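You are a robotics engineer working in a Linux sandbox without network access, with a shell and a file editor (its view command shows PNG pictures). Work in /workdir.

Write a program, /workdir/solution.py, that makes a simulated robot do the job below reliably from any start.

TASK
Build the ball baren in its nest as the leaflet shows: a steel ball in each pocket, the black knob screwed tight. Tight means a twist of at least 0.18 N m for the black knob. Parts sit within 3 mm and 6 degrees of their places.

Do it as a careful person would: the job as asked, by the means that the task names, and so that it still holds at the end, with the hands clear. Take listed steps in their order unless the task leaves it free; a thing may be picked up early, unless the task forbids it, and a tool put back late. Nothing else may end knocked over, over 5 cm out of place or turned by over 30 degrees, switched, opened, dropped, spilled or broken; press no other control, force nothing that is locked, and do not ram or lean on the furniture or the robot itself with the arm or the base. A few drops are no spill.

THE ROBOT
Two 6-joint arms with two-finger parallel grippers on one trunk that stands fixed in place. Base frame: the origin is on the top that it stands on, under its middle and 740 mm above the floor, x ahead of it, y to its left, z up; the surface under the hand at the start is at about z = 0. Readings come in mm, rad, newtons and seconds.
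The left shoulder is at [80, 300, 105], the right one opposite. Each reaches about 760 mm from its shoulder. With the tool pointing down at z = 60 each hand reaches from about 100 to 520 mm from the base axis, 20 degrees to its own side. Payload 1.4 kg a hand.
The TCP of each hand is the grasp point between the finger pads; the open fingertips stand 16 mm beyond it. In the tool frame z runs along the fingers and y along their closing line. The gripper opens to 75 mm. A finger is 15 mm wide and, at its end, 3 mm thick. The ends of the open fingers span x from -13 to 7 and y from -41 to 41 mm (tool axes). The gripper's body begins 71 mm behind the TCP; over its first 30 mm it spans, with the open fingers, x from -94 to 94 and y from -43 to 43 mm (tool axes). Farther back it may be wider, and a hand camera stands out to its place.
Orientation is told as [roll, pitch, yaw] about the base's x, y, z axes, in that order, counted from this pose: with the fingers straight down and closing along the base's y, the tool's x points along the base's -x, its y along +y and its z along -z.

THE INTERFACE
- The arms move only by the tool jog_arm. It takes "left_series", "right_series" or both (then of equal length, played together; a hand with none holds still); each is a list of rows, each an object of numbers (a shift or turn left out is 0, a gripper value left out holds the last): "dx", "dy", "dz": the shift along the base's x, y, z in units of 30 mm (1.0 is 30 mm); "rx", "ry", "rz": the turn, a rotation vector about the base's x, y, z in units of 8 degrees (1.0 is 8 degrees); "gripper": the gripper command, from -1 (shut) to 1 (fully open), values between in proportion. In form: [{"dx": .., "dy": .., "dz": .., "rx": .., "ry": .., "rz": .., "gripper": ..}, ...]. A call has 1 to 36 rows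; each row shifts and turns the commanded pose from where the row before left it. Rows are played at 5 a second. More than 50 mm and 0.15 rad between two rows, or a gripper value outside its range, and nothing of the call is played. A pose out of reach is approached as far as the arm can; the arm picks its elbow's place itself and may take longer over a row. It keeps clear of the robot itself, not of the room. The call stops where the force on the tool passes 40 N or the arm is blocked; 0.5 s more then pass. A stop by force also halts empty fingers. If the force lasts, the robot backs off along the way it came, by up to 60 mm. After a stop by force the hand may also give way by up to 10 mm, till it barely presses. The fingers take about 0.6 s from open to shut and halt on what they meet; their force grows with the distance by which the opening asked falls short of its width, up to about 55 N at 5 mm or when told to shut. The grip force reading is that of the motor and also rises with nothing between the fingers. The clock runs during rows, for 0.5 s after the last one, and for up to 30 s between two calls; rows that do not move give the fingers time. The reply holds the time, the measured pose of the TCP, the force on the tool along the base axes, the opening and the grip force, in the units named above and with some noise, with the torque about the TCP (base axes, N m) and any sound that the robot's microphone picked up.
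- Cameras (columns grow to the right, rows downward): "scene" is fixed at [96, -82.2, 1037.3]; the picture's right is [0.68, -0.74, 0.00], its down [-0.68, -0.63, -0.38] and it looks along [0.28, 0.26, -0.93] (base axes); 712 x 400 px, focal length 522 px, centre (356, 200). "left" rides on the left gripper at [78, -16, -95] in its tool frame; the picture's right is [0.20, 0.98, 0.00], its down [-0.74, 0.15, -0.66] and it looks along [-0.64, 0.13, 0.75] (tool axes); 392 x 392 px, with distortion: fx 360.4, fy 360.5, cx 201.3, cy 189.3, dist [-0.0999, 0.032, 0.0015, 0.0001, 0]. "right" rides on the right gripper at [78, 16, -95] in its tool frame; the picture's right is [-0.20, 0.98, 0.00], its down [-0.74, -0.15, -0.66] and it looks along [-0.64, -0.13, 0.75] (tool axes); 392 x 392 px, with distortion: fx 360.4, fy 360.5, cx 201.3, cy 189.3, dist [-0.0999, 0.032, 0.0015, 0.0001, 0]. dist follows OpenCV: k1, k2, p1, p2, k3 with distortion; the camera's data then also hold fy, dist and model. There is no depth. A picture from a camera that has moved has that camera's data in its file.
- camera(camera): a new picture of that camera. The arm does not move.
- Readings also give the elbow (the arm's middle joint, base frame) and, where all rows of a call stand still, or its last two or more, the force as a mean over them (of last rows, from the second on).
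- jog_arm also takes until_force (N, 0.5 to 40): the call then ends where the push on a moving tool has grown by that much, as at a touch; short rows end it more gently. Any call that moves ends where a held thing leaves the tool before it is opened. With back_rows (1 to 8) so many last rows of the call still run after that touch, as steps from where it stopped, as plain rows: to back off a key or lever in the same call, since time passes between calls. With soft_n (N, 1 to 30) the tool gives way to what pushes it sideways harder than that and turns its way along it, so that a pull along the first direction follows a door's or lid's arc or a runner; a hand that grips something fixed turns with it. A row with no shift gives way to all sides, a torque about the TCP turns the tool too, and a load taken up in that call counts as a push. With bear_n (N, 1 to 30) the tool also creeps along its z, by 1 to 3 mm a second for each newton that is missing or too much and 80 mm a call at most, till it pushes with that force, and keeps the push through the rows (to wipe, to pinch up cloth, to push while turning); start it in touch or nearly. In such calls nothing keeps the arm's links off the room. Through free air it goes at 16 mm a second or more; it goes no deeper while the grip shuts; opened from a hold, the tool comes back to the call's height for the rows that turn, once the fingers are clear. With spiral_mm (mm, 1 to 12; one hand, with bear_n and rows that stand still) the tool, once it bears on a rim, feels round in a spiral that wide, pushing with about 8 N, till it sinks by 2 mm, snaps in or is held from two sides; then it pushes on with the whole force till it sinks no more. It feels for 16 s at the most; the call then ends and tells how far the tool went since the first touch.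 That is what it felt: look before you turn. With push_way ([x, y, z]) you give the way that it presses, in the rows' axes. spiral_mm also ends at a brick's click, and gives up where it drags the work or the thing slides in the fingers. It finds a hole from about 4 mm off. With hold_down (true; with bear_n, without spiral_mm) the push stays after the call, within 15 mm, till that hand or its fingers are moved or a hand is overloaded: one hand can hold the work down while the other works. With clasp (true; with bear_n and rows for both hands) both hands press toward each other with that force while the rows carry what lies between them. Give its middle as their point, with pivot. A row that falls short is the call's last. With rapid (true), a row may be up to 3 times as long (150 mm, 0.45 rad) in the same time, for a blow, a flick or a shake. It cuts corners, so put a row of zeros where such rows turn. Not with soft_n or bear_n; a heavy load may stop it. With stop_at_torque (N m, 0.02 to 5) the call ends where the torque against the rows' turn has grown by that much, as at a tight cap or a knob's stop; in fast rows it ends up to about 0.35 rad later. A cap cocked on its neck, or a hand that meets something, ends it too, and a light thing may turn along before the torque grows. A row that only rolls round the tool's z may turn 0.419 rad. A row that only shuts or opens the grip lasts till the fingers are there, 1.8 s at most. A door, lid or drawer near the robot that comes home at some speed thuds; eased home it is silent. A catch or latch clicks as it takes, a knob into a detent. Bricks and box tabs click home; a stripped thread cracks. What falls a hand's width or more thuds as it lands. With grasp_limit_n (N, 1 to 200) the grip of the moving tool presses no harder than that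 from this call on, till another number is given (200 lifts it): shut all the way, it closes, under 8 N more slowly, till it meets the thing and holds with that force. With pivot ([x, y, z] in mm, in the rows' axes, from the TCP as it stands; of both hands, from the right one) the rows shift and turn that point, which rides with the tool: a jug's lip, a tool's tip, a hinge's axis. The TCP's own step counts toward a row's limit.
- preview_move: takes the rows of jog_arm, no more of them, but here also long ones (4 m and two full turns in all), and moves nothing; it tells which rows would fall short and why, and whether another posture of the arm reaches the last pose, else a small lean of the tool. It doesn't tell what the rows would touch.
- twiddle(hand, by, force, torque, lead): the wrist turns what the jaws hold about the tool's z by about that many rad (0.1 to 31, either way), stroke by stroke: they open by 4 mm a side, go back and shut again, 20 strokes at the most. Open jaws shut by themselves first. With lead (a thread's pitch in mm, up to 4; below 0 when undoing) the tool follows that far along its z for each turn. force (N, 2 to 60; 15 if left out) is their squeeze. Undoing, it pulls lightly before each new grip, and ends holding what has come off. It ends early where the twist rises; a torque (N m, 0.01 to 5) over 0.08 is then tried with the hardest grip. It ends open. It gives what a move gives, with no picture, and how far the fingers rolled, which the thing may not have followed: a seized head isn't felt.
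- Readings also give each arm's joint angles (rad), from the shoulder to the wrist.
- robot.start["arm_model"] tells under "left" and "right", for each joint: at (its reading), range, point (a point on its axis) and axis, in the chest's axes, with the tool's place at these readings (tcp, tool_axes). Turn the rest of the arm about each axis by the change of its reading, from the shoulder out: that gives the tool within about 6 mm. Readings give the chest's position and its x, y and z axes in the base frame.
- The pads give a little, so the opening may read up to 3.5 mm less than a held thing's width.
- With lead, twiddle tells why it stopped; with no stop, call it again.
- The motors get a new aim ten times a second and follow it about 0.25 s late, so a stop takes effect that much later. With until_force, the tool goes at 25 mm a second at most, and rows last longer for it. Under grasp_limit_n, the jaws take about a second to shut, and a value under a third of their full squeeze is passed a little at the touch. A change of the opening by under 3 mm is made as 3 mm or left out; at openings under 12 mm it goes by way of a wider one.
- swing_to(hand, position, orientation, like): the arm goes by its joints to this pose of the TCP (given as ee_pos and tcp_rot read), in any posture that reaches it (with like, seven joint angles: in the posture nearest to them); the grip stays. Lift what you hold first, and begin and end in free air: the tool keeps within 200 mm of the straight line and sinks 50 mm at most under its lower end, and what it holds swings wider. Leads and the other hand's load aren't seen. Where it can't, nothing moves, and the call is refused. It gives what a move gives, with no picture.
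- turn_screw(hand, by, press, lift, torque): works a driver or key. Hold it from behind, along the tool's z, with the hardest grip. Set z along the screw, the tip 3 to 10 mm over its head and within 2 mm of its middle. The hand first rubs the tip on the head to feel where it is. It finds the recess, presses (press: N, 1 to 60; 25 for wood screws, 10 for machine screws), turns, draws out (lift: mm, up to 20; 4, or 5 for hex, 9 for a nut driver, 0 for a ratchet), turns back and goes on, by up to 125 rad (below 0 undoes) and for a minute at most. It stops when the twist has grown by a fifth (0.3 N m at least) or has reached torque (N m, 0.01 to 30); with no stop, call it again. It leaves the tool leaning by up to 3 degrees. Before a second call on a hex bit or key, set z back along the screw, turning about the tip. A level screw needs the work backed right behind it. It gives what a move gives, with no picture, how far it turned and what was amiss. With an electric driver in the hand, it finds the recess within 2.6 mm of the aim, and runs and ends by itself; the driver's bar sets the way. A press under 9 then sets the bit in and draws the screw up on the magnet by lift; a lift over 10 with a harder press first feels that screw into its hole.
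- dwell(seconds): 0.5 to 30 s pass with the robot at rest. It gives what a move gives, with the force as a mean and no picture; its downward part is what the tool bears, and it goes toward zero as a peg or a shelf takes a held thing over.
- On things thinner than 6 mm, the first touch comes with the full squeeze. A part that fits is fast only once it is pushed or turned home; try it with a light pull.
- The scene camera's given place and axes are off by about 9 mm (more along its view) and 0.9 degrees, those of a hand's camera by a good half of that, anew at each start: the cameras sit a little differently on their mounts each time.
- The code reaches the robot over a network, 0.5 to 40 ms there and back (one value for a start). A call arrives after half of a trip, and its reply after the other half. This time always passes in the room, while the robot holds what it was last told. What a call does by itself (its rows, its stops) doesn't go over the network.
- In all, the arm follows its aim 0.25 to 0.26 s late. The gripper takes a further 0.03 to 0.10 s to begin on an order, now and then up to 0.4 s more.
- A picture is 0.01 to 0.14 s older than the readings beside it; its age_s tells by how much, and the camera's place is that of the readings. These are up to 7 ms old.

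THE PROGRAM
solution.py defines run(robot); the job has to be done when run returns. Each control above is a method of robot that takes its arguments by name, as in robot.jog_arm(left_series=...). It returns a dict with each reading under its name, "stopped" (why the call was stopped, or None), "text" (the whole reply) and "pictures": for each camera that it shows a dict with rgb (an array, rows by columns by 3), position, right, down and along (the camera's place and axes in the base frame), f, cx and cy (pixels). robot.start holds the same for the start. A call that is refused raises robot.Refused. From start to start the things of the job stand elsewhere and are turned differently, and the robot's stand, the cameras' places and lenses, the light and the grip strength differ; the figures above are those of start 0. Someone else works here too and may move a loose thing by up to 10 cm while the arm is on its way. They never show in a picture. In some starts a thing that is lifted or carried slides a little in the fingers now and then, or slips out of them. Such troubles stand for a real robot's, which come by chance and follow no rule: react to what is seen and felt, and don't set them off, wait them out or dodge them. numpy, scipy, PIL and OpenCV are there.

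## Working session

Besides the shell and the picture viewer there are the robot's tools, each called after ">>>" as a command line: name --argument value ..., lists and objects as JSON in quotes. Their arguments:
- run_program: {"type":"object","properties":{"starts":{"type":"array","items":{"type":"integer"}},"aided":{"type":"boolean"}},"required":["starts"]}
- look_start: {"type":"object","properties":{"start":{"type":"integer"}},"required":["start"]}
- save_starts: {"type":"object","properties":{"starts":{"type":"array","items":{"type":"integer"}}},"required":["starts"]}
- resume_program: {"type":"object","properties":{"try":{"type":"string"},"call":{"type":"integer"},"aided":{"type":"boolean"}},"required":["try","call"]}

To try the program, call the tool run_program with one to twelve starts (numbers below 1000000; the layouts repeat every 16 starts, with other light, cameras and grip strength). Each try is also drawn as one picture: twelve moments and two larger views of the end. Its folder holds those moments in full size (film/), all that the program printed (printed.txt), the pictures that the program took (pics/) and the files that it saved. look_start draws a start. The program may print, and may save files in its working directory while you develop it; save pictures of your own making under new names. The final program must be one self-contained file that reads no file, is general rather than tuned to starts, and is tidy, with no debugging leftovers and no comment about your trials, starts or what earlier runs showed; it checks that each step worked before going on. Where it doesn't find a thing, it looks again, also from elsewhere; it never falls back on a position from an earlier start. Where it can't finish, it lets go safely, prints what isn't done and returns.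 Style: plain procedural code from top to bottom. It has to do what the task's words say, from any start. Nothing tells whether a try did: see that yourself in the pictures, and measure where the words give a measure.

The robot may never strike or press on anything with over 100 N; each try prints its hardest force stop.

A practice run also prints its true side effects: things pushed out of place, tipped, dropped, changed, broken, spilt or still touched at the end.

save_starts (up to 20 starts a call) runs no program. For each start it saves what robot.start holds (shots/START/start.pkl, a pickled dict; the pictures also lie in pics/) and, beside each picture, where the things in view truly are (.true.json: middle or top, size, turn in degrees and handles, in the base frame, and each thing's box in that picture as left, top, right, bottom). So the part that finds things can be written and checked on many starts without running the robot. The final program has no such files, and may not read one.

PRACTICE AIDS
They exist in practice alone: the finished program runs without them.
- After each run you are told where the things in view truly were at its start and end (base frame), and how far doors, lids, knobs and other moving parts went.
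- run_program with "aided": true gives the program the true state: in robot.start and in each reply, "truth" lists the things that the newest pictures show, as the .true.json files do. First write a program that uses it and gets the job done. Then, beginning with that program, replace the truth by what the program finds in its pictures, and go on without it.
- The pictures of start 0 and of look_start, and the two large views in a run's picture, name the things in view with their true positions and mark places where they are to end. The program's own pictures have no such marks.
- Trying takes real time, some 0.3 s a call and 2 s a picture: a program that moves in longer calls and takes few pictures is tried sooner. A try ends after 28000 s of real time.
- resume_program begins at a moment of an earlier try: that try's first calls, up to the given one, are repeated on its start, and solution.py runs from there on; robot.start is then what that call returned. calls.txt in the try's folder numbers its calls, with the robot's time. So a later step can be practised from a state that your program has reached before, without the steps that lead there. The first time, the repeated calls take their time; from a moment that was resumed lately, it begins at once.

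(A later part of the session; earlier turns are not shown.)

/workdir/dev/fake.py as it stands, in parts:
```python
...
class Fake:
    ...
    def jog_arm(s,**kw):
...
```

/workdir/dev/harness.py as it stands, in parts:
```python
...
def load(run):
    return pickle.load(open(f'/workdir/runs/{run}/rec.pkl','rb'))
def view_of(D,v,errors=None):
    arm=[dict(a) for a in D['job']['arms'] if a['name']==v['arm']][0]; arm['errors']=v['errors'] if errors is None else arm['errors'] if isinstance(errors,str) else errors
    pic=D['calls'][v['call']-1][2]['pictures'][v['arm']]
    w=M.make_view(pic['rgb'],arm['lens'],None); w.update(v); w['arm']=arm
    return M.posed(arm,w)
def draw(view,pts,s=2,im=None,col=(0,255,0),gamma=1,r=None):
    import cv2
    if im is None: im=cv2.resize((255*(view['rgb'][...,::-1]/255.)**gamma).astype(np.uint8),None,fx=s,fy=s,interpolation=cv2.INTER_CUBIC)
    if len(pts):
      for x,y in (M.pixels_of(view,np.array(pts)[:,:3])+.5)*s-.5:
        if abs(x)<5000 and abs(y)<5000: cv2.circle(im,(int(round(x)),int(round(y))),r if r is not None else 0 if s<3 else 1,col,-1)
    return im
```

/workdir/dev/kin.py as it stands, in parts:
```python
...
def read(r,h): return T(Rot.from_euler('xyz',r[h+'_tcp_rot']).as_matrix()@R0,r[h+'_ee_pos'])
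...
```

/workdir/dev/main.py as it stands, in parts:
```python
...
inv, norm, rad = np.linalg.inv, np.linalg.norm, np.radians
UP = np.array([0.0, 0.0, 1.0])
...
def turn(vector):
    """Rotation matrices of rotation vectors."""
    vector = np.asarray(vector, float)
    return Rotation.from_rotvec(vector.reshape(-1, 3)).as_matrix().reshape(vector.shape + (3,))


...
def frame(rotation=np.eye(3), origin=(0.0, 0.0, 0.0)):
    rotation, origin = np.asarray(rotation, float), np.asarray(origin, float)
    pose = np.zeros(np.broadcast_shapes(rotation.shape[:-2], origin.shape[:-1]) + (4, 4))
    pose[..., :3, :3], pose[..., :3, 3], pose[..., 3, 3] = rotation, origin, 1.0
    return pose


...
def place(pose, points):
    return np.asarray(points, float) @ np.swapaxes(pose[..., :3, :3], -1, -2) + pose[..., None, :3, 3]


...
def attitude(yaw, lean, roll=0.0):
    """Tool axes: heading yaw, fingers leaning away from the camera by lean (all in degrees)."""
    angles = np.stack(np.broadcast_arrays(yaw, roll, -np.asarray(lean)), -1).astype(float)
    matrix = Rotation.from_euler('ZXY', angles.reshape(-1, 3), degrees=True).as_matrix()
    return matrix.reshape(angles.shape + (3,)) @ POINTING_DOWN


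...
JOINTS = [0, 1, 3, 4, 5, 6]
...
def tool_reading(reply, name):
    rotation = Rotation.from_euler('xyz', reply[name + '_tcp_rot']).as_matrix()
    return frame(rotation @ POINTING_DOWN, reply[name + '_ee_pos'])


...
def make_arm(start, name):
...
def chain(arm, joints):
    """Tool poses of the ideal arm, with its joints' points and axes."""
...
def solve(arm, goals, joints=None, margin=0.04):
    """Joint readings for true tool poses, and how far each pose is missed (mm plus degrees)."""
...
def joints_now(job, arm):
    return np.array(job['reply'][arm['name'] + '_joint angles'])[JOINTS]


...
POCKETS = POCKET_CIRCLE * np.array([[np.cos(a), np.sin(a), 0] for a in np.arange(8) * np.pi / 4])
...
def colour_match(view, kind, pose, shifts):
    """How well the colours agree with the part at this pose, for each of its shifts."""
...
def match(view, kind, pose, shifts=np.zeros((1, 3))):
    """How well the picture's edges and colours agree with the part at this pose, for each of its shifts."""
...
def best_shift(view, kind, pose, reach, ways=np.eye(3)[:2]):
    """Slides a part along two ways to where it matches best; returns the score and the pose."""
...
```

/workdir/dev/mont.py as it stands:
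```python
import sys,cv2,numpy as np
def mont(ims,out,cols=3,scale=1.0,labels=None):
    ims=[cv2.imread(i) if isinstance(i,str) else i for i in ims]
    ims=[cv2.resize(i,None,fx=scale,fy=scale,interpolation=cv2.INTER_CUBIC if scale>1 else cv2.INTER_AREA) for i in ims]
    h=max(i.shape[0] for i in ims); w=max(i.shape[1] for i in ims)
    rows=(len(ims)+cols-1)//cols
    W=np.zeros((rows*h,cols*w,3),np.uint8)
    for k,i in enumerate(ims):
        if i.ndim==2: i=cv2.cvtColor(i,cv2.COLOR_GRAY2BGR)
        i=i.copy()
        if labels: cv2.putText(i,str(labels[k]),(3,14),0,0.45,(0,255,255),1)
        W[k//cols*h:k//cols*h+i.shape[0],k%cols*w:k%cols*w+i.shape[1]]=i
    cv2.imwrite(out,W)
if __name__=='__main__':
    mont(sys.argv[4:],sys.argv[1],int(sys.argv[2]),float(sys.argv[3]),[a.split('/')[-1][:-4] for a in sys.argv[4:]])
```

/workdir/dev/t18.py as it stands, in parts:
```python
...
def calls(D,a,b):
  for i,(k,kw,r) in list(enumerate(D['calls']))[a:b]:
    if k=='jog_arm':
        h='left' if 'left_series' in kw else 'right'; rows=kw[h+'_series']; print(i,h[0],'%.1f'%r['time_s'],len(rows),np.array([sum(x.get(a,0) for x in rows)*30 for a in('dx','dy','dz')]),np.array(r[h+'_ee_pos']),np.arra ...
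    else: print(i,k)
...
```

View /workdir/start0/pics/000_scene.png

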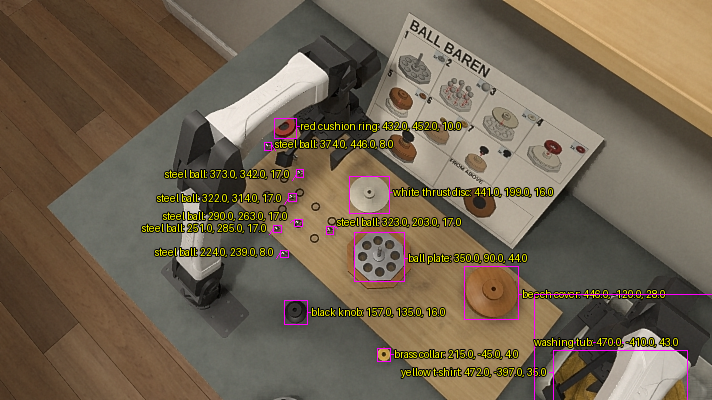

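```bash
cd /workdir; cat runs/013_start17/log.txt | tail -60; cat dev/t18.py; ls runs/013_start17 runs/013_start17/film; python -c "
import json;d=json.load(open('shots/0/pics/000_scene.true.json' )) if 0 else None" ; ls shots/0 shots/0/pics 2>/dev/null
```

```text
150 examine left True ball [239 258  17] t0 s1.21 err [1.  0.3 0. ] t0
156 grasp ball [-1.6  0.   9.7] w18.4
162 settle 2.0
165 read_pockets --oo...-
168 examine left True ball [197 247  17] t0 s1.15 err [-2.2  2.2 -0. ] t1
173 grasp ball [-1.   0.  10.7] w15.0
180 read_pockets ---oo--.
183 examine left True ball [216 152  17] t0 s1.19 err [ 0.6  0.7 -0. ] t1
188 grasp ball [-1.8  0.   9.8] w14.6
195 read_pockets o---oo-.
198 examine left True ball [401 254  17] t0 s1.25 err [-0.1  1.3 -0. ] t1
204 grasp ball [-1.3  0.   9.7] w15.0
212 read_pockets -o---oo-
251 take_stock disc [370 115  16] t0 s1.09; ring [469 276  12] t19 s1.13; cover [ 395 -225   28] t0 s0.92; collar [164  16   4] t0 s1.05; knob [ 289 -153   24] t0 s0.97; ball [172 160   8] t0 s0.84
251 look_again ['disc', 'ring', 'cover', 'collar', 'knob', 'ball']
257 examine left True ball [173 160   8] t0 s1.32 err [ 1.4  1.  -0. ] t7
262 grasp ball [-1.6  0.  11.3] w14.6
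269 read_pockets o----o--
272 read_pockets oooooo-o
274 read_pockets -ooooo.o
311 take_stock disc [370 115  16] t0 s1.08; ring [469 276  12] t19 s0.98; cover [ 395 -224   28] t0 s0.94; collar [163  15   4] t0 s1.23; knob [ 290 -153   24] t0 s0.95; ball [ 285 -152   17] t0 s0.41
311 look_again ['disc', 'ring', 'cover', 'collar', 'knob', 'ball']
315 examine left False ball [ 285 -152   17] t0 s0.41 err [ -11.2 -107.4   -3. ] t16
353 take_stock disc [370 116  16] t0 s1.15; ring [470 276  12] t19 s1.10; cover [ 395 -225   28] t0 s0.95; collar [164  14   4] t0 s1.24; knob [ 289 -154   24] t0 s0.97; ball [370 585   8] t0 s0.37
353 look_again ['disc', 'ring', 'cover', 'collar', 'knob', 'ball']
357 examine left False ball [370 585   8] t0 s0.37 err [ 73.4 564.1 -12. ] t35
395 take_stock disc [370 115  16] t0 s1.08; ring [469 277  12] t19 s1.12; cover [ 395 -223   28] t0 s0.94; collar [163  16   4] t0 s1.04; knob [ 290 -153   24] t0 s1.00; ball [322 -20  31] t0 s0.38
395 look_again ['disc', 'ring', 'cover', 'collar', 'knob', 'ball']
399 examine left True ball [294 -41  31] t0 s1.36 err [-2.4  4.2 11. ] t16
404 play stopped in row 1 (left hand): the held thing left the tool; the commanded pose is now the measured one
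406 grasp ball None w29.9
408 examine left True ball [294 -41  31] t0 s1.19 err [-2.5  4.5 11. ] t15
415 settle 2.1
416 play stopped in row 4 (left hand): the held thing left the tool; the commanded pose is now the measured one
418 grasp ball None w29.9
420 examine left True ball [298 -41  31] t0 s1.17 err [ 2.   4.4 11. ] t15
429 grasp ball None w29.9
431 examine left True ball [295 -42  31] t0 s1.35 err [-2.1  3.  11. ] t16
439 grasp ball None w30.3
443 examine right True ball [292 -50  31] t0 s1.03 err [-4.4 -4.5 11. ] t18
448 examine left True ball [273 -31  31] t0 s1.37 err [-0.7  4.5 11. ] t71
457 grasp ball None w29.9
459 examine left True ball [272 -30  31] t0 s1.32 err [-0.6  4.9 11. ] t72
470 grasp ball None w29.9
472 examine left True ball [288 -47  31] t0 s1.13 err [-7.5 -2.1 11. ] t18
475 examine right True ball [291 -50  31] t0 s1.08 err [-3.8 -5.1 11. ] t18
480 examine left True ball [270 -32  31] t0 s1.36 err [-2.1  2.7 11. ] t75
488 grasp ball None w29.6
490 examine left True ball [297 -40  31] t0 s1.32 err [ 0.4  4.6 11. ] t19
493 examine right True ball [292 -50  31] t0 s1.04 err [-4.3 -4.5 11. ] t19
498 examine left True ball [292 -42  31] t0 s1.31 err [-3.8  3.2 11. ] t19
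501 examine right True ball [292 -50  31] t0 s1.01 err [-4.7 -4.5 11. ] t19
506 examine left True ball [271 -32  31] t0 s1.34 err [-2.6  2.6 11. ] t71
515 grasp ball None w30.3
517 examine left True ball [267  -8  31] t0 s1.32 err [ 3.1  2.5 11. ] t33
523 grasp ball None w30.6
525 examine left True ball [264  -8  31] t0 s1.34 err [ 1.1  3.  11. ] t64
534 grasp ball None w29.9
536 examine left True ball [267  -8  31] t0 s1.35 err [ 3.1  3.  11. ] t64
544 grasp ball None w29.9
from harness import *
from main import *
from mont import mont
def calls(D,a,b):
  for i,(k,kw,r) in list(enumerate(D['calls']))[a:b]:
    if k=='jog_arm':
        h='left' if 'left_series' in kw else 'right'; rows=kw[h+'_series']; print(i,h[0],'%.1f'%r['time_s'],len(rows),np.array([sum(x.get(a,0) for x in rows)*30 for a in('dx','dy','dz')]),np.array(r[h+'_ee_pos']),np.array(r[h+'_force']),r[h+'_grip_width'],r[h+'_finger_force'],r['stopped'],[x for x in r if ' ' in x and x[:4] not in('left','righ','ches')])
    else: print(i,k)
if __name__=='__main__':
  D=load(sys.argv[1]); V=[v for v in D['views'] if v['tag'][0]=='hover cover']
  calls(D,V[0]['call']-1,V[0]['call']+8)
  mont([draw(view_of(D,x),[],1) for x in D['views']],'/tmp/m.png',5,0.8)
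runs/013_start17:
calls.txt
film
film.png
log.txt
mark_found.pkl
pics
printed.txt
rec.pkl
solution.py

runs/013_start17/film:
00_0s.png
01_41s.png
02_79s.png
03_115s.png
04_167s.png
05_234s.png
06_324s.png
07_451s.png
08_623s.png
09_728s.png
10_853s.png
11_955s.png
shots/0:
pics
start.pkl

shots/0/pics:
000_left.json
000_left.png
000_left.true.json
000_right.json
000_right.png
000_right.true.json
000_scene.json
000_scene.png
000_scene.true.json
```

```bash
cd /workdir/dev; cat mont.py; cat > t24.py <<'EOF'
from harness import *
from main import *
from mont import mont
D=load('013_start17'); job=D['job']
ims=[]
for v in D['views']:
    if v['tag'][1][-1] in('put_ball',) or 'check_pockets' in v['tag'][1]:
        w=view_of(D,v)
        middles = place(job['plate'], POCKETS) - 3 * UP
        shine = colour_match(w, 'ball', frame(origin=middles.mean(0)), middles - middles.mean(0))
        m=np.array([match(w,'ball',frame(origin=p))[0] for p in middles])
        b=np.array([best_shift(w,'ball',frame(origin=p),2)[0] for p in middles])
        print(v['call'],np.round(shine*100).astype(int),np.round(b*100).astype(int))
        im=draw(w,glints and middles,2)
        ims.append(im)
mont(ims[-4:],'/tmp/m.png',2,1)
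EOF
python t24.py
```

```text
import sys,cv2,numpy as np
def mont(ims,out,cols=3,scale=1.0,labels=None):
    ims=[cv2.imread(i) if isinstance(i,str) else i for i in ims]
    ims=[cv2.resize(i,None,fx=scale,fy=scale,interpolation=cv2.INTER_CUBIC if scale>1 else cv2.INTER_AREA) for i in ims]
    h=max(i.shape[0] for i in ims); w=max(i.shape[1] for i in ims)
    rows=(len(ims)+cols-1)//cols
    W=np.zeros((rows*h,cols*w,3),np.uint8)
    for k,i in enumerate(ims):
        if i.ndim==2: i=cv2.cvtColor(i,cv2.COLOR_GRAY2BGR)
        i=i.copy()
        if labels: cv2.putText(i,str(labels[k]),(3,14),0,0.45,(0,255,255),1)
        W[k//cols*h:k//cols*h+i.shape[0],k%cols*w:k%cols*w+i.shape[1]]=i
    cv2.imwrite(out,W)
if __name__=='__main__':
    mont(sys.argv[4:],sys.argv[1],int(sys.argv[2]),float(sys.argv[3]),[a.split('/')[-1][:-4] for a in sys.argv[4:]])
94 [130   0   0   0   0   0   0   0] [124  53  26   0   0  40  50  29]
109 [130 130   0   0   0  12  23   0] [58 66 10  4  8  3 25 11]
125 [130 130 130   9   2   0   0  37] [66 66 89 30 13  0 10 45]
165 [130 130 130 130   0   0   0  21] [70 77 74 78 10 24 22 14]
180 [130   0 130 130 130   5   0   0] [111  16 107 127 124  25  23  29]
195 [130 130   0 130 130 130   3   0] [129 120   0 120 126 124  13  44]
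212 [130 130   0   0   0 130 130   0] [126 133  47   0  44 128 126  24]
269 [130 130   0   0   0 130 130 130] [117 135   0   0  34 125 122 121]
272 [130 130 130 130 130 130 130 130] [106 122 123 128 121 115  89 102]
274 [130 130 130 130 130 130  26 130] [ 95 115 124 129 123 126 101 103]
```

View /tmp/m.png

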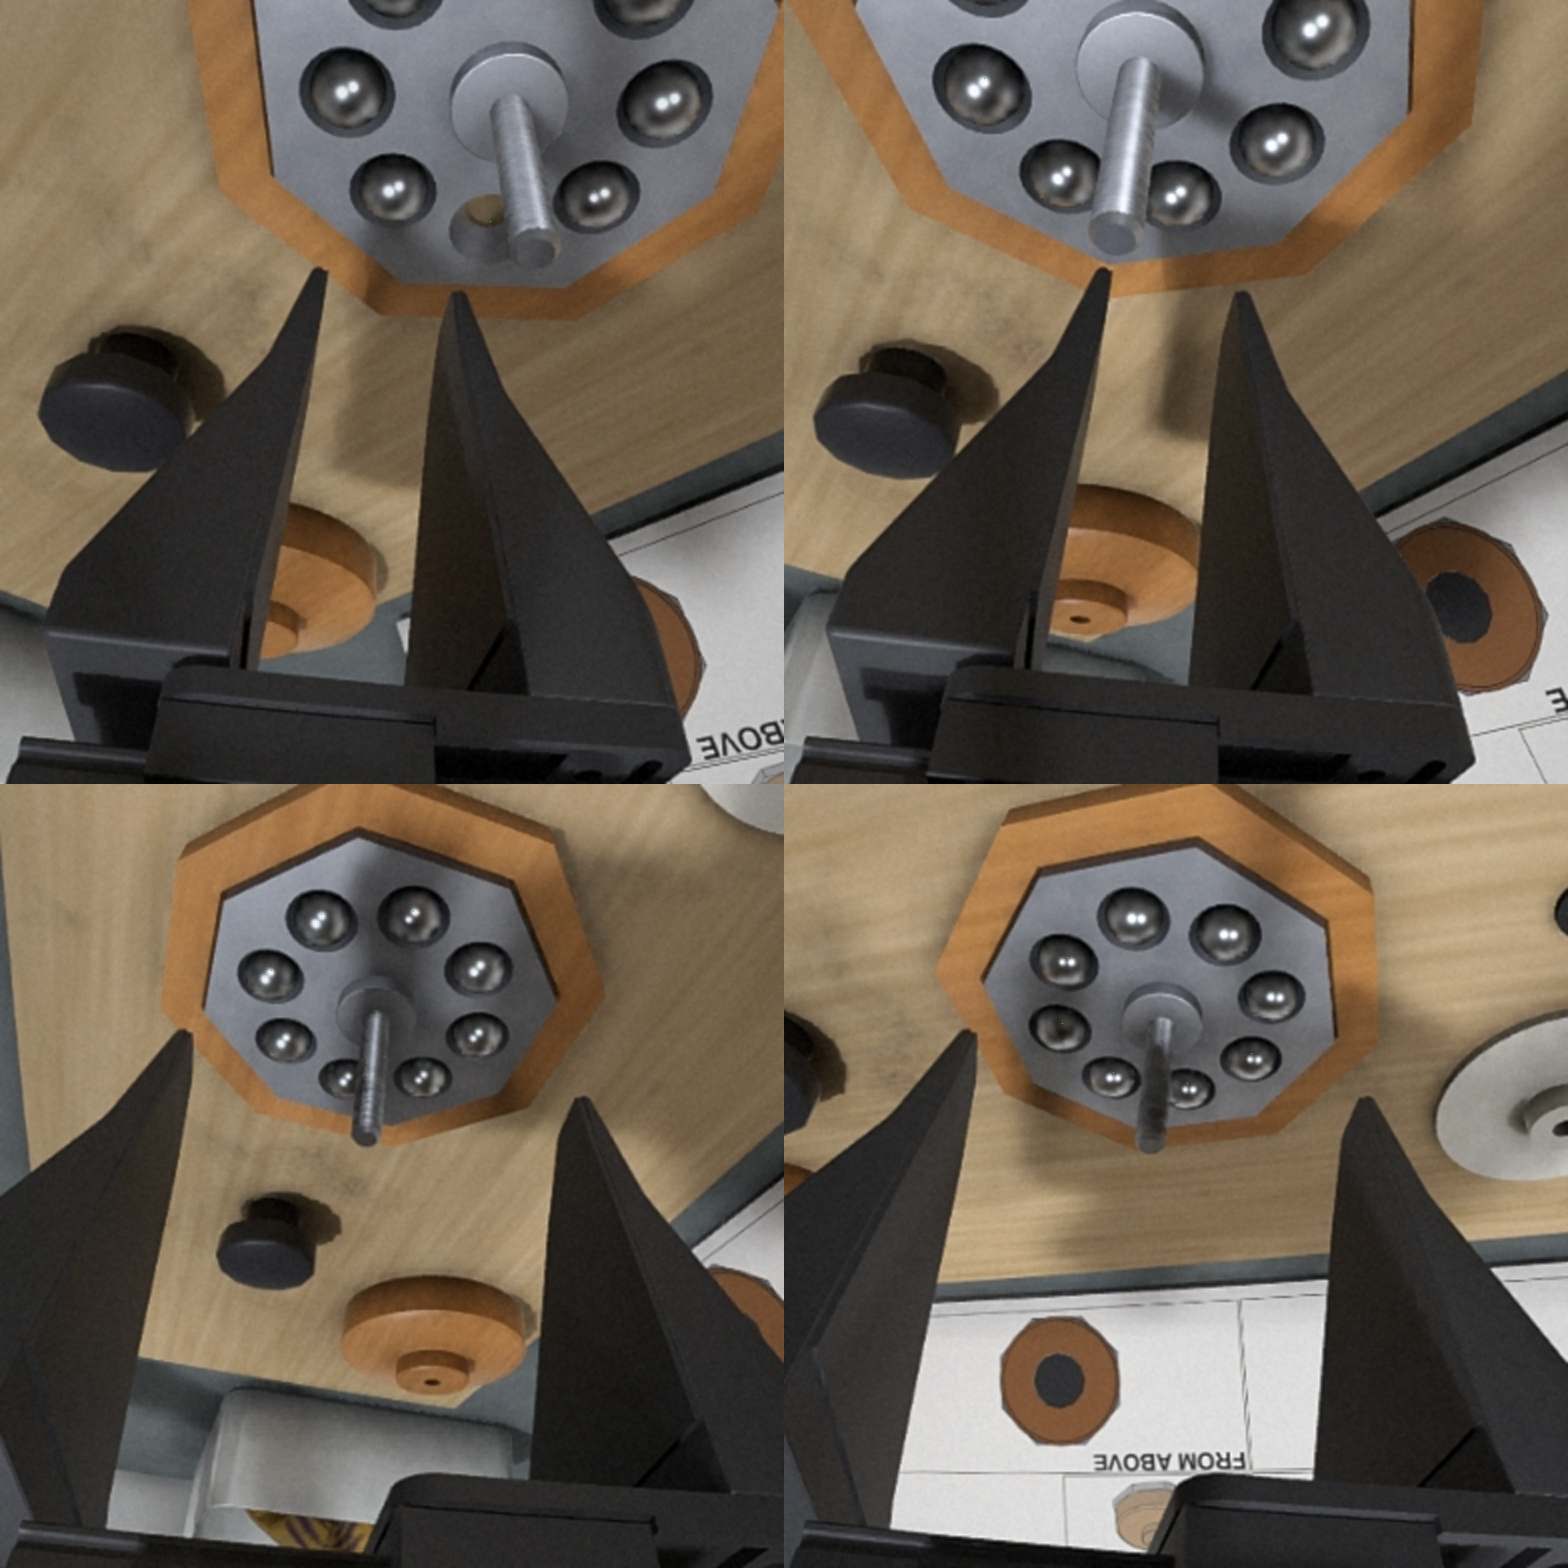

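```bash
cd /workdir/dev; cat ../runs/013_start5/printed.txt | tail -22; cat > t25.py <<'EOF'
from t18 import *
D=load('013_start5'); n=len(D['calls']); calls(D,n-3,n)
job=D['job']; job['reply']=D['calls'][-1][2]
for a in job['arms']:
    print(a['name'],a['errors'],joints_now(job,a),a['range'].T)
    p=a['points'][5];ax=a['axes'][5]; print('J6 in tool',place(inv(a['tool']),[p]),ax@a['tool'][:3,:3])
D=load('013_start17'); print(open('/workdir/runs/013_start17/log.txt').read().split('mark found')[1][:1500])
calls(D,126,146)
EOF
python t25.py
```

```text
             ~~~~~~~^^^^^^^^^^^^^^^^^^^^^^^^^^^^^^^^^^^^^^^^^^^^^^^^^^^
  File "/workdir/dev/main.py", line 984, in look_at
    travel(job, arm, poses[costs.argmin()])
    ~~~~~~^^^^^^^^^^^^^^^^^^^^^^^^^^^^^^^^^
  File "/workdir/dev/main.py", line 531, in travel
    return follow(job, arm, legs(arm, np.array(best[1]), stride))
  File "/workdir/dev/main.py", line 208, in follow
    return play(job, arm, rows_between(poses) + [{}] * rest, **options)
  File "/workdir/dev/devlog.py", line 19, in g
    r=f(*a,**k)
  File "/workdir/dev/main.py", line 181, in play
    job['reply'] = job['robot'].jog_arm(**{arm['name'] + '_series': rows[first:first + 36]}, **options)
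                   ~~~~~~~~~~~~~~~~~~~~^^^^^^^^^^^^^^^^^^^^^^^^^^^^^^^^^^^^^^^^^^^^^^^^^^^^^^^^^^^^^^^^
  File "/workdir/dev/harness.py", line 12, in f
    r=getattr(s._r,k)(**kw); s.calls.append((k,kw,{a:b for a,b in r.items() if a!='text' or r.get('stopped') or k not in('jog_arm','camera')}))
           ~~~~~~~~~~~~^^
Refused: row 20 steps farther than a row can; nothing moved
cpu 14 s
75 r 118.1 10 [ -49.6 -116.7    0.8] [ 157.7 -434.4  109.7] [1.9 0.  0.4] 75.0 0.2 None []
76 camera
77 r 128.0 1 [0 0 0] [ 157.9 -435.3  109.6] [-1.6  3.8 -1.5] 30.2 0.0 None []
left [ 0.  -0.2 -0.2 -3.8  2.5 -3.4 -0.   0.3  0.2  0.9  2.9  0.  -0.   0.   1.9  0.4 -0.7 -0.  -1.  -0.7  6.5 -0.1  0.1  0.1] [-0.4 -0.2  1.9  1.5  1.5  0. ] [[-2.6 -1.5  0.  -1.5  0.  -2.1]
 [ 3.   2.1  3.1  1.5  3.1  2.1]]
J6 in tool [[ -43.9    0.  -131. ]] [ 0.  0. -1.]
right [ 0.7  0.2  0.5  2.   1.8  0.5  0.   0.   0.1  0.9  0.5  0.  32.6  6.3 -0.2 -0.1 -0.6  0.3 -3.4 -3.  -2.  -0.1  0.3 -0.1] [-0.9 -0.   2.   1.4  1.6 -0.1] [[-2.6 -1.5  0.  -1.5  0.  -2.1]
 [ 3.   2.1  3.1  1.5  3.1  2.1]]
J6 in tool [[ -44.    0. -131.]] [-0. -0.  1.]
 77
81 examine left True ball [289 352   8] t0 s1.03 err [-1.9  2.3 -0. ] t0
86 grasp ball [-0.9  0.  10.3] w15.0
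94 read_pockets o.----.-
97 examine left True ball [314 265  17] t0 s1.25 err [-1.7  1.4  0. ] t0
102 grasp ball [-1.2  0.   9.9] w15.0
109 read_pockets oo...--.
112 examine left True ball [324 306  17] t0 s1.28 err [ 0.2  2.7 -0. ] t0
118 grasp ball [-0.5  0.  10. ] w14.6
125 read_pockets ooo....-
131 examine right True ball [173 158   8] t0 s1.30 err [ 1.4  0.5 -0. ] t0
134 settle 3.8
138 settle 5.3
140 grasp ball None w30.3
144 examine right False ball [173 158   8] t0 s1.30 err [ 1.4 -0.5 -0. ] t7
146 examine right True ball [240 261  17] t0 s1.23 err [ 2.6  4.1 -0. ] t0
150 examine left True ball [239 258  17] t0 s1.21 err [1.  0.3 0. ] t0
156 grasp ball [-1.6  0.   9.7] w18.4
162 settle 2.0
165 read_pockets --oo...-
168 examine left True ball [197 247  17] t0 s1.15 err [-2.2  2.2 -0. ] t1
173 grasp ball [-1.   0.  10.7] w15.0
180 read_pockets ---oo--.
183 examine left True ball [216 152  17] t0 s1.19 err [ 0.6  0.7 -0. ] t1
188 grasp ball [-1.8  0.   9.8] w14.6
195 read_pockets o---oo-.
198 examine left True ball [401 254  17] t0 s1.25 err [-0.1  1.3 -0. ] t1
204 grasp ball [-1.3  0.   9.7] w15.0
212 read_pockets -o---oo-
251 take_stock disc [370 115  16] t0 s1.09; ring [469 276  12] t19 s1.13; cover [ 395 -225   28] t0 s0.92; collar [164  16   4] t0 s1.05; knob [ 289 -153   24] t0 s0.97; ball [172 160   8] t0 s0.84
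251 look_again ['disc', 'ring', 'cover', '
126 l 213.9 15 [-65.  361.7  92.4] [235.8 386.1 165.2] [ 0.6  0.6 -2.1] 23.8 0.0 None []
127 r 219.1 23 [ -55.5  510.2 -115.8] [181.4 134.6  50.1] [0.3 0.3 3.1] 30.3 0.0 None []
128 camera
129 r 222.2 12 [-1.6  7.9 -1.7] [181.4 146.3  47.5] [-2.  -8.3 -1.4] 30.3 0.1 None []
130 camera
131 r 224.0 5 [ 2.3 -4.1 -2. ] [183.2 142.7  46.4] [-1.3 -9.5 -2.4] 30.3 0.1 None []
132 r 225.4 4 [ 0.5 -0.5 -6.9] [183.1 138.7  37.2] [1.9 5.2 1.5] 30.3 0.1 None []
133 r 226.7 4 [0.6 3.7 2.7] [184.8 145.2  41.5] [ 0.5 -0.9  0.8] 30.3 0.0 None []
134 r 228.7 7 [ -1.2  -2.8 -18.6] [183.1 138.7  21.6] [0.4 8.  3.1] 30.3 0.1 None []
135 r 229.8 3 [ 0.4  3.7 -0.7] [182.6 138.9  21.2] [2.  6.4 4.7] 30.3 0.0 None []
136 r 230.9 3 [1.  3.7 0. ] [184.8 149.6  22.4] [-2.1 -8.9 -0.4] 30.3 0.0 None []
137 r 232.5 5 [-1.3 -7.3 -1.8] [183.6 147.4  20.6] [2.5 8.8 3.9] 30.3 0.1 None []
138 r 234.4 7 [ 0.2 -0.3 24.3] [184.  141.7  39.8] [-0.4 -0.8 -2.2] 30.3 0.1 None []
139 r 235.6 3 [ 0.  -0.   5.4] [183.9 141.   44.7] [ 0.7  1.4 -3.7] 30.3 0.0 None []
140 r 240.8 22 [ 7.1 -4.1  3.4] [192.6 134.9  49.3] [-0.6  0.7 -2.1] 30.3 0.0 None []
141 camera
142 r 244.1 13 [-9.1  6.7 -1.6] [183.2 145.8  50.8] [0.8 2.1 1.8] 30.3 0.2 None []
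143 camera
144 r 249.2 20 [61.9 82.1 -1.4] [245.2 224.6  50. ] [0.3 0.4 1.2] 30.3 0.0 None []
145 camera
```

```bash
cd /workdir; head -c 600 runs/013_start17/calls.txt; sed -n 130,136p runs/013_start17/calls.txt | cut -c1-200; cat > solution.py <<'EOF'
import numpy as np
np.set_printoptions(precision=1,suppress=True,linewidth=170)
def run(robot):
    def show(t,r): print(t,'%.1f'%r['time_s'],np.array(r['right_ee_pos']),np.array(r['right_force']),'%.4f'%r['right_joint angles'][0])
    show('s',robot.start)
    show('up',robot.jog_arm(right_series=[{'dz':1}]))
    for k in range(2): show('dw',robot.dwell(seconds=1.5))
    for d in [1.5]*7+[-1.5]*9: show(d,robot.jog_arm(right_series=[{'dy':d/30},{}]))
    for k in range(2): show('dw',robot.dwell(seconds=1.5))
    for d in [6,-6,6,-6,20,-20,3,3]: show(d,robot.jog_arm(right_series=[{'dy':d/60}]*2+[{}]*2))
EOF
```

```text
1 2.4 s jog_arm
2 4.7 s jog_arm
3 8.7 s jog_arm
4 8.7 s camera
5 10.9 s jog_arm
6 10.9 s camera
7 13.1 s jog_arm
8 13.1 s camera
9 15.3 s jog_arm
10 15.3 s camera
11 16.9 s jog_arm
12 20.8 s jog_arm
13 20.9 s camera
14 23.0 s jog_arm
15 23.1 s camera
16 25.2 s jog_arm
17 25.3 s camera
18 27.5 s jog_arm
19 27.5 s camera
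20 31.2 s jog_arm
21 34.9 s jog_arm
22 34.9 s camera
23 37.9 s jog_arm
24 37.9 s camera
25 40.7 s jog_arm
26 40.7 s camera
27 44.3 s jog_arm
28 44.3 s camera
29 48.3 s jog_arm
30 48.3 s camera
31 53.7 s jog_arm
32 53.8 s camera
33 58.0 s jog_arm
34 58.0 s camera
35 60.0 s jog_ar130 222.2 s jog_arm
131 222.2 s camera
132 224.0 s jog_arm
133 225.4 s jog_arm
134 226.7 s jog_arm
135 228.7 s jog_arm
136 229.8 s jog_arm
```

>>> resume_program --try "013_start17" --call 132

```text
start 17: the program ran to its end; ended at 258 s after 29 calls; force stops 0; side effects: none; picture: runs/014_start17/film.png
truly, at the start (base frame, mm): steel ball middle [218.0, 153.0, 17.0], turned -54.0 degrees; steel ball middle [174.0, 159.0, 8.0], turned -88.0 degrees; steel ball middle [202.0, 246.0, 17.0], turned -178.0 degrees; steel ball middle [240.0, 259.0, 17.0], turned -90.0 degrees; steel ball middle [403.0, 255.0, 17.0], turned -77.0 degrees; steel ball middle [326.0, 306.0, 17.0], turned 152.0 degrees; steel ball middle [318.0, 266.0, 17.0], turned -73.0 degrees; steel ball middle [293.0, 352.0, 8.0], turned 15.0 degrees; white thrust disc middle [373.0, 118.0, 16.0], turned 88.0 degrees; red cushion ring middle [470.0, 279.0, 12.0], turned 78.0 degrees; beech cover middle [399.0, -222.0, 28.0], turned 94.0 degrees; brass collar middle [167.0, 16.0, 4.0], turned -179.0 degrees; black knob middle [294.0, -151.0, 25.0], turned -90.0 degrees; yellow t-shirt middle [422.0, -497.0, 35.0], its own corners (two of the hem, then the upper outer ends) [[345.0, -504.0, 5.0], [417.0, -495.0, 6.0], [473.0, -598.0, 5.0], [368.0, -422.0, 5.0]], the middle of its top edge [508.0, -521.0, 9.0], 21% lying open; washing tub middle [420.0, -510.0, 43.0], turned -90.0 degrees;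 baren work board middle [325.0, -10.0, 10.0], turned -90.0 degrees
truly, at the end (base frame, mm): steel ball middle [218.0, 153.0, 17.0], turned -54.0 degrees; steel ball middle [174.0, 159.0, 8.0], turned -88.0 degrees; steel ball middle [202.0, 246.0, 17.0], turned -178.0 degrees; steel ball middle [240.0, 259.0, 17.0], turned -90.0 degrees; steel ball middle [403.0, 255.0, 17.0], turned -77.0 degrees; steel ball middle [300.0, 23.0, 20.0], turned 104.0 degrees; steel ball middle [323.0, 13.0, 20.0], turned 170.0 degrees; steel ball middle [333.0, -10.0, 20.0], turned -56.0 degrees; white thrust disc middle [373.0, 118.0, 16.0], turned 88.0 degrees; red cushion ring middle [470.0, 279.0, 12.0], turned 78.0 degrees; beech cover middle [399.0, -222.0, 28.0], turned 93.0 degrees; black knob middle [294.0, -151.0, 25.0], turned -90.0 degrees; ball plate middle [300.0, -10.0, 44.0], turned -90.0 degrees; baren work board middle [325.0, -10.0, 10.0], turned -90.0 degrees; ball baren leaflet middle [591.0, -21.0, 133.0], turned -91.0 degrees
s 224.0 [183.  142.7  46.3] [-1.4 -8.5 -1.6] 1.2930
up 225.0 [183.7 142.5  76.8] [ -2.7 -10.1  -2.3] 1.2930
dw 227.0 [183.3 141.6  76.9] [-2.2 -8.3 -2.8] 1.2930
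dw 229.0 [183.3 141.6  76.9] [-2.5 -8.9 -1.8] 1.2930
1.5 230.0 [183.6 142.8  76.4] [-2.6 -9.7 -2.2] 1.2930
1.5 230.9 [183.3 144.3  76. ] [-0.4  2.   1.2] 1.2950
1.5 231.9 [183.5 146.2  75.5] [-1.7 -9.9 -3.4] 1.2950
1.5 232.8 [183.7 147.4  74.9] [0.2 0.5 2.1] 1.2950
1.5 233.5 [183.7 147.4  74.8] [0.4 0.7 2.3] 1.2950
1.5 234.5 [183.3 147.5  74.6] [ 0.3 -3.1 -0.2] 1.2970
1.5 235.4 [183.3 147.5  74.6] [-0.5 -2.1  0.5] 1.2970
-1.5 236.3 [183.7 147.1  74.5] [0.5 2.3 1.5] 1.2950
-1.5 237.3 [183.4 144.6  71.9] [ 0.5  1.9 -0.7] 1.2950
-1.5 238.2 [182.6 142.4  71.3] [ 2.9 10.3  1.4] 1.2950
-1.5 239.2 [182.6 140.6  71.4] [2.9 8.5 2. ] 1.2930
-1.5 240.2 [183.3 138.8  71.2] [ 1.6 11.   2. ] 1.2920
-1.5 241.2 [183.1 137.9  71.5] [ 2.1 10.6  1.9] 1.2920
-1.5 242.1 [183.2 136.5  71.4] [ 2.1 10.5  2.4] 1.2900
-1.5 243.0 [182.6 135.1  71. ] [ 2.2 10.2  2.4] 1.2900
-1.5 244.0 [182.7 132.9  70.7] [1.9 9.7 2.1] 1.2900
dw 246.0 [182.8 132.9  70.8] [2.2 8.5 1.2] 1.2900
dw 248.0 [182.9 132.9  70.9] [1.9 7.4 0.8] 1.2900
6 249.4 [184.3 141.   75.9] [-2.7 -8.8 -2.4] 1.2920
-6 250.7 [183.2 133.7  71.2] [ 2.  10.1  1. ] 1.2880
6 252.1 [184.2 141.2  75.5] [-2.8 -9.1 -2.4] 1.2920
-6 253.4 [183.8 133.3  71.4] [ 2.5 10.5  1.9] 1.2860
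20 254.3 [185.6 149.8  73.4] [-1.3 -9.4 -2.8] 1.2930
-20 255.7 [183.2 128.2  68.9] [1.6 8.6 2. ] 1.2860
3 257.0 [184.4 134.   73.1] [-2.5 -9.3 -2. ] 1.2860
3 258.4 [184.2 136.3  74.2] [-2.6 -7.9 -2. ] 1.2880
```

```bash
cd /workdir/dev; cat > t26.py <<'EOF'
from t18 import *
np.set_printoptions(precision=2)
def lags(run):
  D=load(run); out={}
  for name in('left','right'):
    arm=make_arm(D['start'],name); arm['errors']=np.zeros(24)
    cmd=tool_reading(D['start'],name); L=[]; prevq=np.array(D['start'][name+'_joint angles'])[JOINTS]; last=np.zeros(6)
    for k,kw,r in D['calls']:
        if k!='jog_arm' or name+'_series' not in kw: continue
        P=[]
        for x in kw[name+'_series']:
            cmd=frame(turn(rad(8*np.array([x.get(a,0) for a in('rx','ry','rz')])))@cmd[:3,:3],cmd[:3,3]+30*np.array([x.get(a,0) for a in('dx','dy','dz')])); P.append(cmd)
        q=np.array(r[name+'_joint angles'])[JOINTS]; now=tool_reading(r,name)
        if r['stopped']: cmd=now; continue
        fix=chain(arm,q)[0]@inv(now)
        Q,miss=solve(arm,fix@np.array(P[-5:]),np.tile(q,(len(P[-5:]),1)),margin=-.3)
        d=np.degrees(q-prevq); prevq=q
        L.append(np.r_[np.degrees(q-Q[-1]),d,np.degrees(q),len(P),(now[:3,3]-cmd[:3,3])])
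    out[name]=np.array(L)
  return out
if __name__=='__main__':
  for run in sys.argv[1:]:
    for name,L in lags(run).items():
        print(run,name,len(L),'pos lag pct',np.percentile(L[:,19:22],[5,50,95],axis=0).T.tolist())
        for j in range(6):
            up=(L[:,6+j]>.15)&(L[:,18]<8); dn=(L[:,6+j]<-.15)&(L[:,18]<8)
            if up.sum()>2 and dn.sum()>2: print('  J',j,'up',np.percentile(L[up,j],[15,50,85]),'down',np.percentile(L[dn,j],[15,50,85]),up.sum(),dn.sum())
EOF
python t26.py 013_start17 009_start4 | cut -c1-200
```

```text
013_start17 left 299 pos lag pct [[-2.4868623960465244, 0.027849201750171915, 2.0299551672921097], [-1.6219522647354387, 0.9009323754065406, 2.937283358558962], [-3.5884386910382147, -0.70694705616763
  J 0 up [-0.23 -0.07  0.15] down [-0.35 -0.01  0.16] 30 53
  J 1 up [-0.48 -0.07  0.15] down [-0.27  0.13  0.44] 69 48
  J 2 up [-0.34  0.03  0.66] down [-0.03  0.35  0.7 ] 102 54
  J 3 up [-0.8  -0.46  0.04] down [-0.23  0.12  0.59] 51 105
  J 4 up [-0.59 -0.33  0.27] down [0.05 0.38 0.52] 32 33
  J 5 up [-0.53 -0.35  0.04] down [-0.03  0.33  0.64] 29 36
013_start17 right 87 pos lag pct [[-2.9040251424683077, -0.6064408972769684, 1.623091372786411], [-2.8414483490232754, -0.2948837826596531, 1.5924389433442692], [-1.9137407020287043, 0.747971748782049
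  J 1 up [-0.27 -0.09  0.2 ] down [-0.24 -0.04  0.11] 14 9
  J 2 up [-0.24 -0.03  0.19] down [-0.35  0.05  0.87] 11 15
  J 3 up [-0.75 -0.03  0.32] down [-0.12  0.21  0.81] 9 14
  J 5 up [-0.48 -0.26  0.1 ] down [-0.1   0.22  0.38] 15 3
009_start4 left 135 pos lag pct [[-2.0252242445365196, -0.10323480628022708, 9.733753202464813], [-12.78704988781357, -0.3097726499562441, 2.345521236487021], [-1.3997636087860201, 1.6299926980478574,
  J 0 up [0.06 0.19 1.03] down [-0.01  0.12  0.64] 7 10
  J 1 up [-5.65 -0.23 -0.1 ] down [-6.72  0.06  0.32] 37 10
  J 2 up [-14.92  -0.25  -0.02] down [-5.73 -0.07  0.12] 43 12
  J 3 up [-0.38 -0.09 17.08] down [ 0.36  0.54 19.94] 10 54
  J 4 up [-0.75 -0.53 -0.02] down [0.2  0.34 0.51] 5 13
  J 5 up [-0.6  -0.42  0.92] down [0.07 0.18 0.81] 10 11
009_start4 right 39 pos lag pct [[-2.04508885395733, -0.9447092708829246, 1.7273552153481295], [-1.5556869272762404, 1.0652855975634168, 2.153198061055748], [-3.2571382470225956, -0.3103018133429174, 
  J 2 up [-0.15 -0.07  0.12] down [0.26 0.38 0.43] 8 4
```

```bash
cd /workdir/dev; cat > t27.py <<'EOF'
from t18 import *
np.set_printoptions(precision=2)
D=load('013_start17'); job=D['job']
print(D['calls'][135][2]['right_joint angles'])
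arm=make_arm(D['start'],'left')
for z in (25,100):
  print('z',z)
  for lean in(-42,-30,-20,0,10,20,40):
    rho=np.arange(130,620,40.)
    P=frame(attitude(0*rho,lean+0*rho),np.c_[80+rho,300+0*rho,z+0*rho]); q,m=solve(arm,P); print(lean,np.where(m<.5,q[:,2],np.nan))
print(rho)
for sw in (45,60,75,90,105):
  for lean in (-42,42):
    P=frame(attitude(sw+0*rho,lean+0*rho),np.c_[80+rho,300+0*rho,25+0*rho]); q,m=solve(arm,P); print(sw,lean,np.where(m<.5,q[:,2],np.nan))
EOF
python t27.py
```

```text
[1.293, 0.857, 0.0, 0.998, 1.297, 1.803, 1.269]
z 25
-42 [1.99 1.78  nan  nan  nan  nan  nan  nan  nan  nan  nan  nan  nan]
-30 [2.11 1.92 1.71 1.47  nan  nan  nan  nan  nan  nan  nan  nan  nan]
-20 [2.21 2.04 1.85 1.64 1.39  nan  nan  nan  nan  nan  nan  nan  nan]
0 [2.43 2.29 2.14 1.97 1.78 1.57 1.31 0.98  nan  nan  nan  nan  nan]
10 [2.54 2.43 2.29 2.14 1.97 1.78 1.57 1.32 0.99  nan  nan  nan  nan]
20 [2.65 2.56 2.44 2.31 2.16 1.99 1.8  1.59 1.34 1.02 0.39  nan  nan]
40 [2.86 2.83 2.75 2.65 2.52 2.38 2.23 2.06 1.87 1.66 1.41 1.11 0.62]
z 100
-42 [nan nan nan nan nan nan nan nan nan nan nan nan nan]
-30 [nan nan nan nan nan nan nan nan nan nan nan nan nan]
-20 [2.01 1.85  nan  nan  nan  nan  nan  nan  nan  nan  nan  nan  nan]
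0 [2.18 2.05 1.91 1.75 1.56 1.33 1.03  nan  nan  nan  nan  nan  nan]
10 [2.27 2.17 2.05 1.91 1.74 1.55 1.33 1.03 0.53  nan  nan  nan  nan]
20 [2.36 2.29 2.19 2.07 1.93 1.77 1.58 1.36 1.07 0.61  nan  nan  nan]
40 [2.56 2.53 2.48 2.4  2.29 2.17 2.02 1.86 1.68 1.46 1.19 0.82  nan]
[130. 170. 210. 250. 290. 330. 370. 410. 450. 490. 530. 570. 610.]
45 -42 [2.11 1.93 1.73  nan  nan  nan  nan  nan  nan  nan  nan  nan  nan]
45 42 [2.74 2.69 2.61 2.5  2.37 2.22 2.06 1.88 1.68 1.45 1.16 0.74  nan]
60 -42 [2.19 2.03 1.85 1.65 1.42  nan  nan  nan  nan  nan  nan  nan  nan]
60 42 [2.65 2.58 2.48 2.37 2.23 2.08 1.91 1.71 1.49 1.22 0.85  nan  nan]
75 -42 [2.3  2.16 2.   1.83 1.63 1.39  nan  nan  nan  nan  nan  nan  nan]
75 42 [2.56 2.46 2.35 2.22 2.07 1.9  1.71 1.5  1.23 0.87  nan  nan  nan]
90 -42 [2.42 2.3  2.17 2.02 1.85 1.66 1.44 1.17 0.78  nan  nan  nan  nan]
90 42 [ nan  nan 2.22 2.07 1.91 1.72 1.5  1.24 0.89  nan  nan  nan  nan]
105 -42 [2.55 2.46 2.35 2.23 2.08 1.92 1.74 1.54 1.29 0.97  nan  nan  nan]
105 42 [nan nan nan nan nan nan nan nan nan nan nan nan nan]
```

```bash
cd /workdir; cat > solution.py <<'EOF'
import numpy as np
np.set_printoptions(precision=1,suppress=True,linewidth=170)
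def run(robot):
    def show(t,r): print(t,'%.1f'%r['time_s'],np.array(r['right_ee_pos']),np.array(r['right_force']),r['right_joint angles'],[l[:250] for l in r['text'].split('\n') if not l.startswith(('left','right','time','chest'))])
    show('up',robot.jog_arm(right_series=[{'dz':1}]))
    for d in [4,4,4]: show(d,robot.jog_arm(right_series=[{'dy':d/30},{}]))
    print(robot.preview_move(right_series=[{'dy':.2}]*3)['text'][:500])
EOF
```

```text
(no output)
```

>>> resume_program --try "013_start17" --call 132

```text
start 17: the program ran to its end; ended at 228 s after 5 calls; force stops 0; side effects: none; picture: runs/015_start17/film.png
truly, at the start (base frame, mm): steel ball middle [218.0, 153.0, 17.0], turned -54.0 degrees; steel ball middle [174.0, 159.0, 8.0], turned -88.0 degrees; steel ball middle [202.0, 246.0, 17.0], turned -178.0 degrees; steel ball middle [240.0, 259.0, 17.0], turned -90.0 degrees; steel ball middle [403.0, 255.0, 17.0], turned -77.0 degrees; steel ball middle [326.0, 306.0, 17.0], turned 152.0 degrees; steel ball middle [318.0, 266.0, 17.0], turned -73.0 degrees; steel ball middle [293.0, 352.0, 8.0], turned 15.0 degrees; white thrust disc middle [373.0, 118.0, 16.0], turned 88.0 degrees; red cushion ring middle [470.0, 279.0, 12.0], turned 78.0 degrees; beech cover middle [399.0, -222.0, 28.0], turned 94.0 degrees; brass collar middle [167.0, 16.0, 4.0], turned -179.0 degrees; black knob middle [294.0, -151.0, 25.0], turned -90.0 degrees; yellow t-shirt middle [422.0, -497.0, 35.0], its own corners (two of the hem, then the upper outer ends) [[345.0, -504.0, 5.0], [417.0, -495.0, 6.0], [473.0, -598.0, 5.0], [368.0, -422.0, 5.0]], the middle of its top edge [508.0, -521.0, 9.0], 21% lying open; washing tub middle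 [420.0, -510.0, 43.0], turned -90.0 degrees; baren work board middle [325.0, -10.0, 10.0], turned -90.0 degrees
truly, at the end (base frame, mm): steel ball middle [218.0, 153.0, 17.0], turned -54.0 degrees; steel ball middle [174.0, 159.0, 8.0], turned -88.0 degrees; steel ball middle [202.0, 246.0, 17.0], turned -178.0 degrees; steel ball middle [240.0, 259.0, 17.0], turned -90.0 degrees; steel ball middle [403.0, 255.0, 17.0], turned -77.0 degrees; steel ball middle [300.0, 23.0, 20.0], turned 104.0 degrees; steel ball middle [323.0, 13.0, 20.0], turned 170.0 degrees; steel ball middle [333.0, -10.0, 20.0], turned -56.0 degrees; white thrust disc middle [373.0, 118.0, 16.0], turned 88.0 degrees; red cushion ring middle [470.0, 279.0, 12.0], turned 78.0 degrees; beech cover middle [399.0, -222.0, 28.0], turned 93.0 degrees; black knob middle [294.0, -151.0, 25.0], turned -90.0 degrees; ball plate middle [300.0, -10.0, 44.0], turned -90.0 degrees; baren work board middle [325.0, -10.0, 10.0], turned -90.0 degrees
up 225.0 [183.7 142.5  76.8] [ -2.7 -10.1  -2.3] [1.293, 0.874, 0.0, 0.744, 1.511, 1.803, 1.267] []
4 225.9 [183.9 145.5  76. ] [-2.4 -9.7 -2.5] [1.295, 0.901, 0.0, 0.7, 1.532, 1.803, 1.267] []
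4 226.6 [183.8 145.3  76. ] [-3.  -9.6 -2.4] [1.295, 0.901, 0.0, 0.7, 1.534, 1.803, 1.267] []
4 227.6 [183.2 146.3  72.6] [1.3 4.8 1.9] [1.295, 0.906, 0.0, 0.705, 1.527, 1.803, 1.269] []
right hand would fall short: row 1, 3 (row 1: joint 4 at its end (1 is at the shoulder); short by 7.0 mm and 0.0 rad; no clear posture reaches the last pose from here; it does with the tool turned by [0.175, 0.192, 0.035] rad about the base axes)
```

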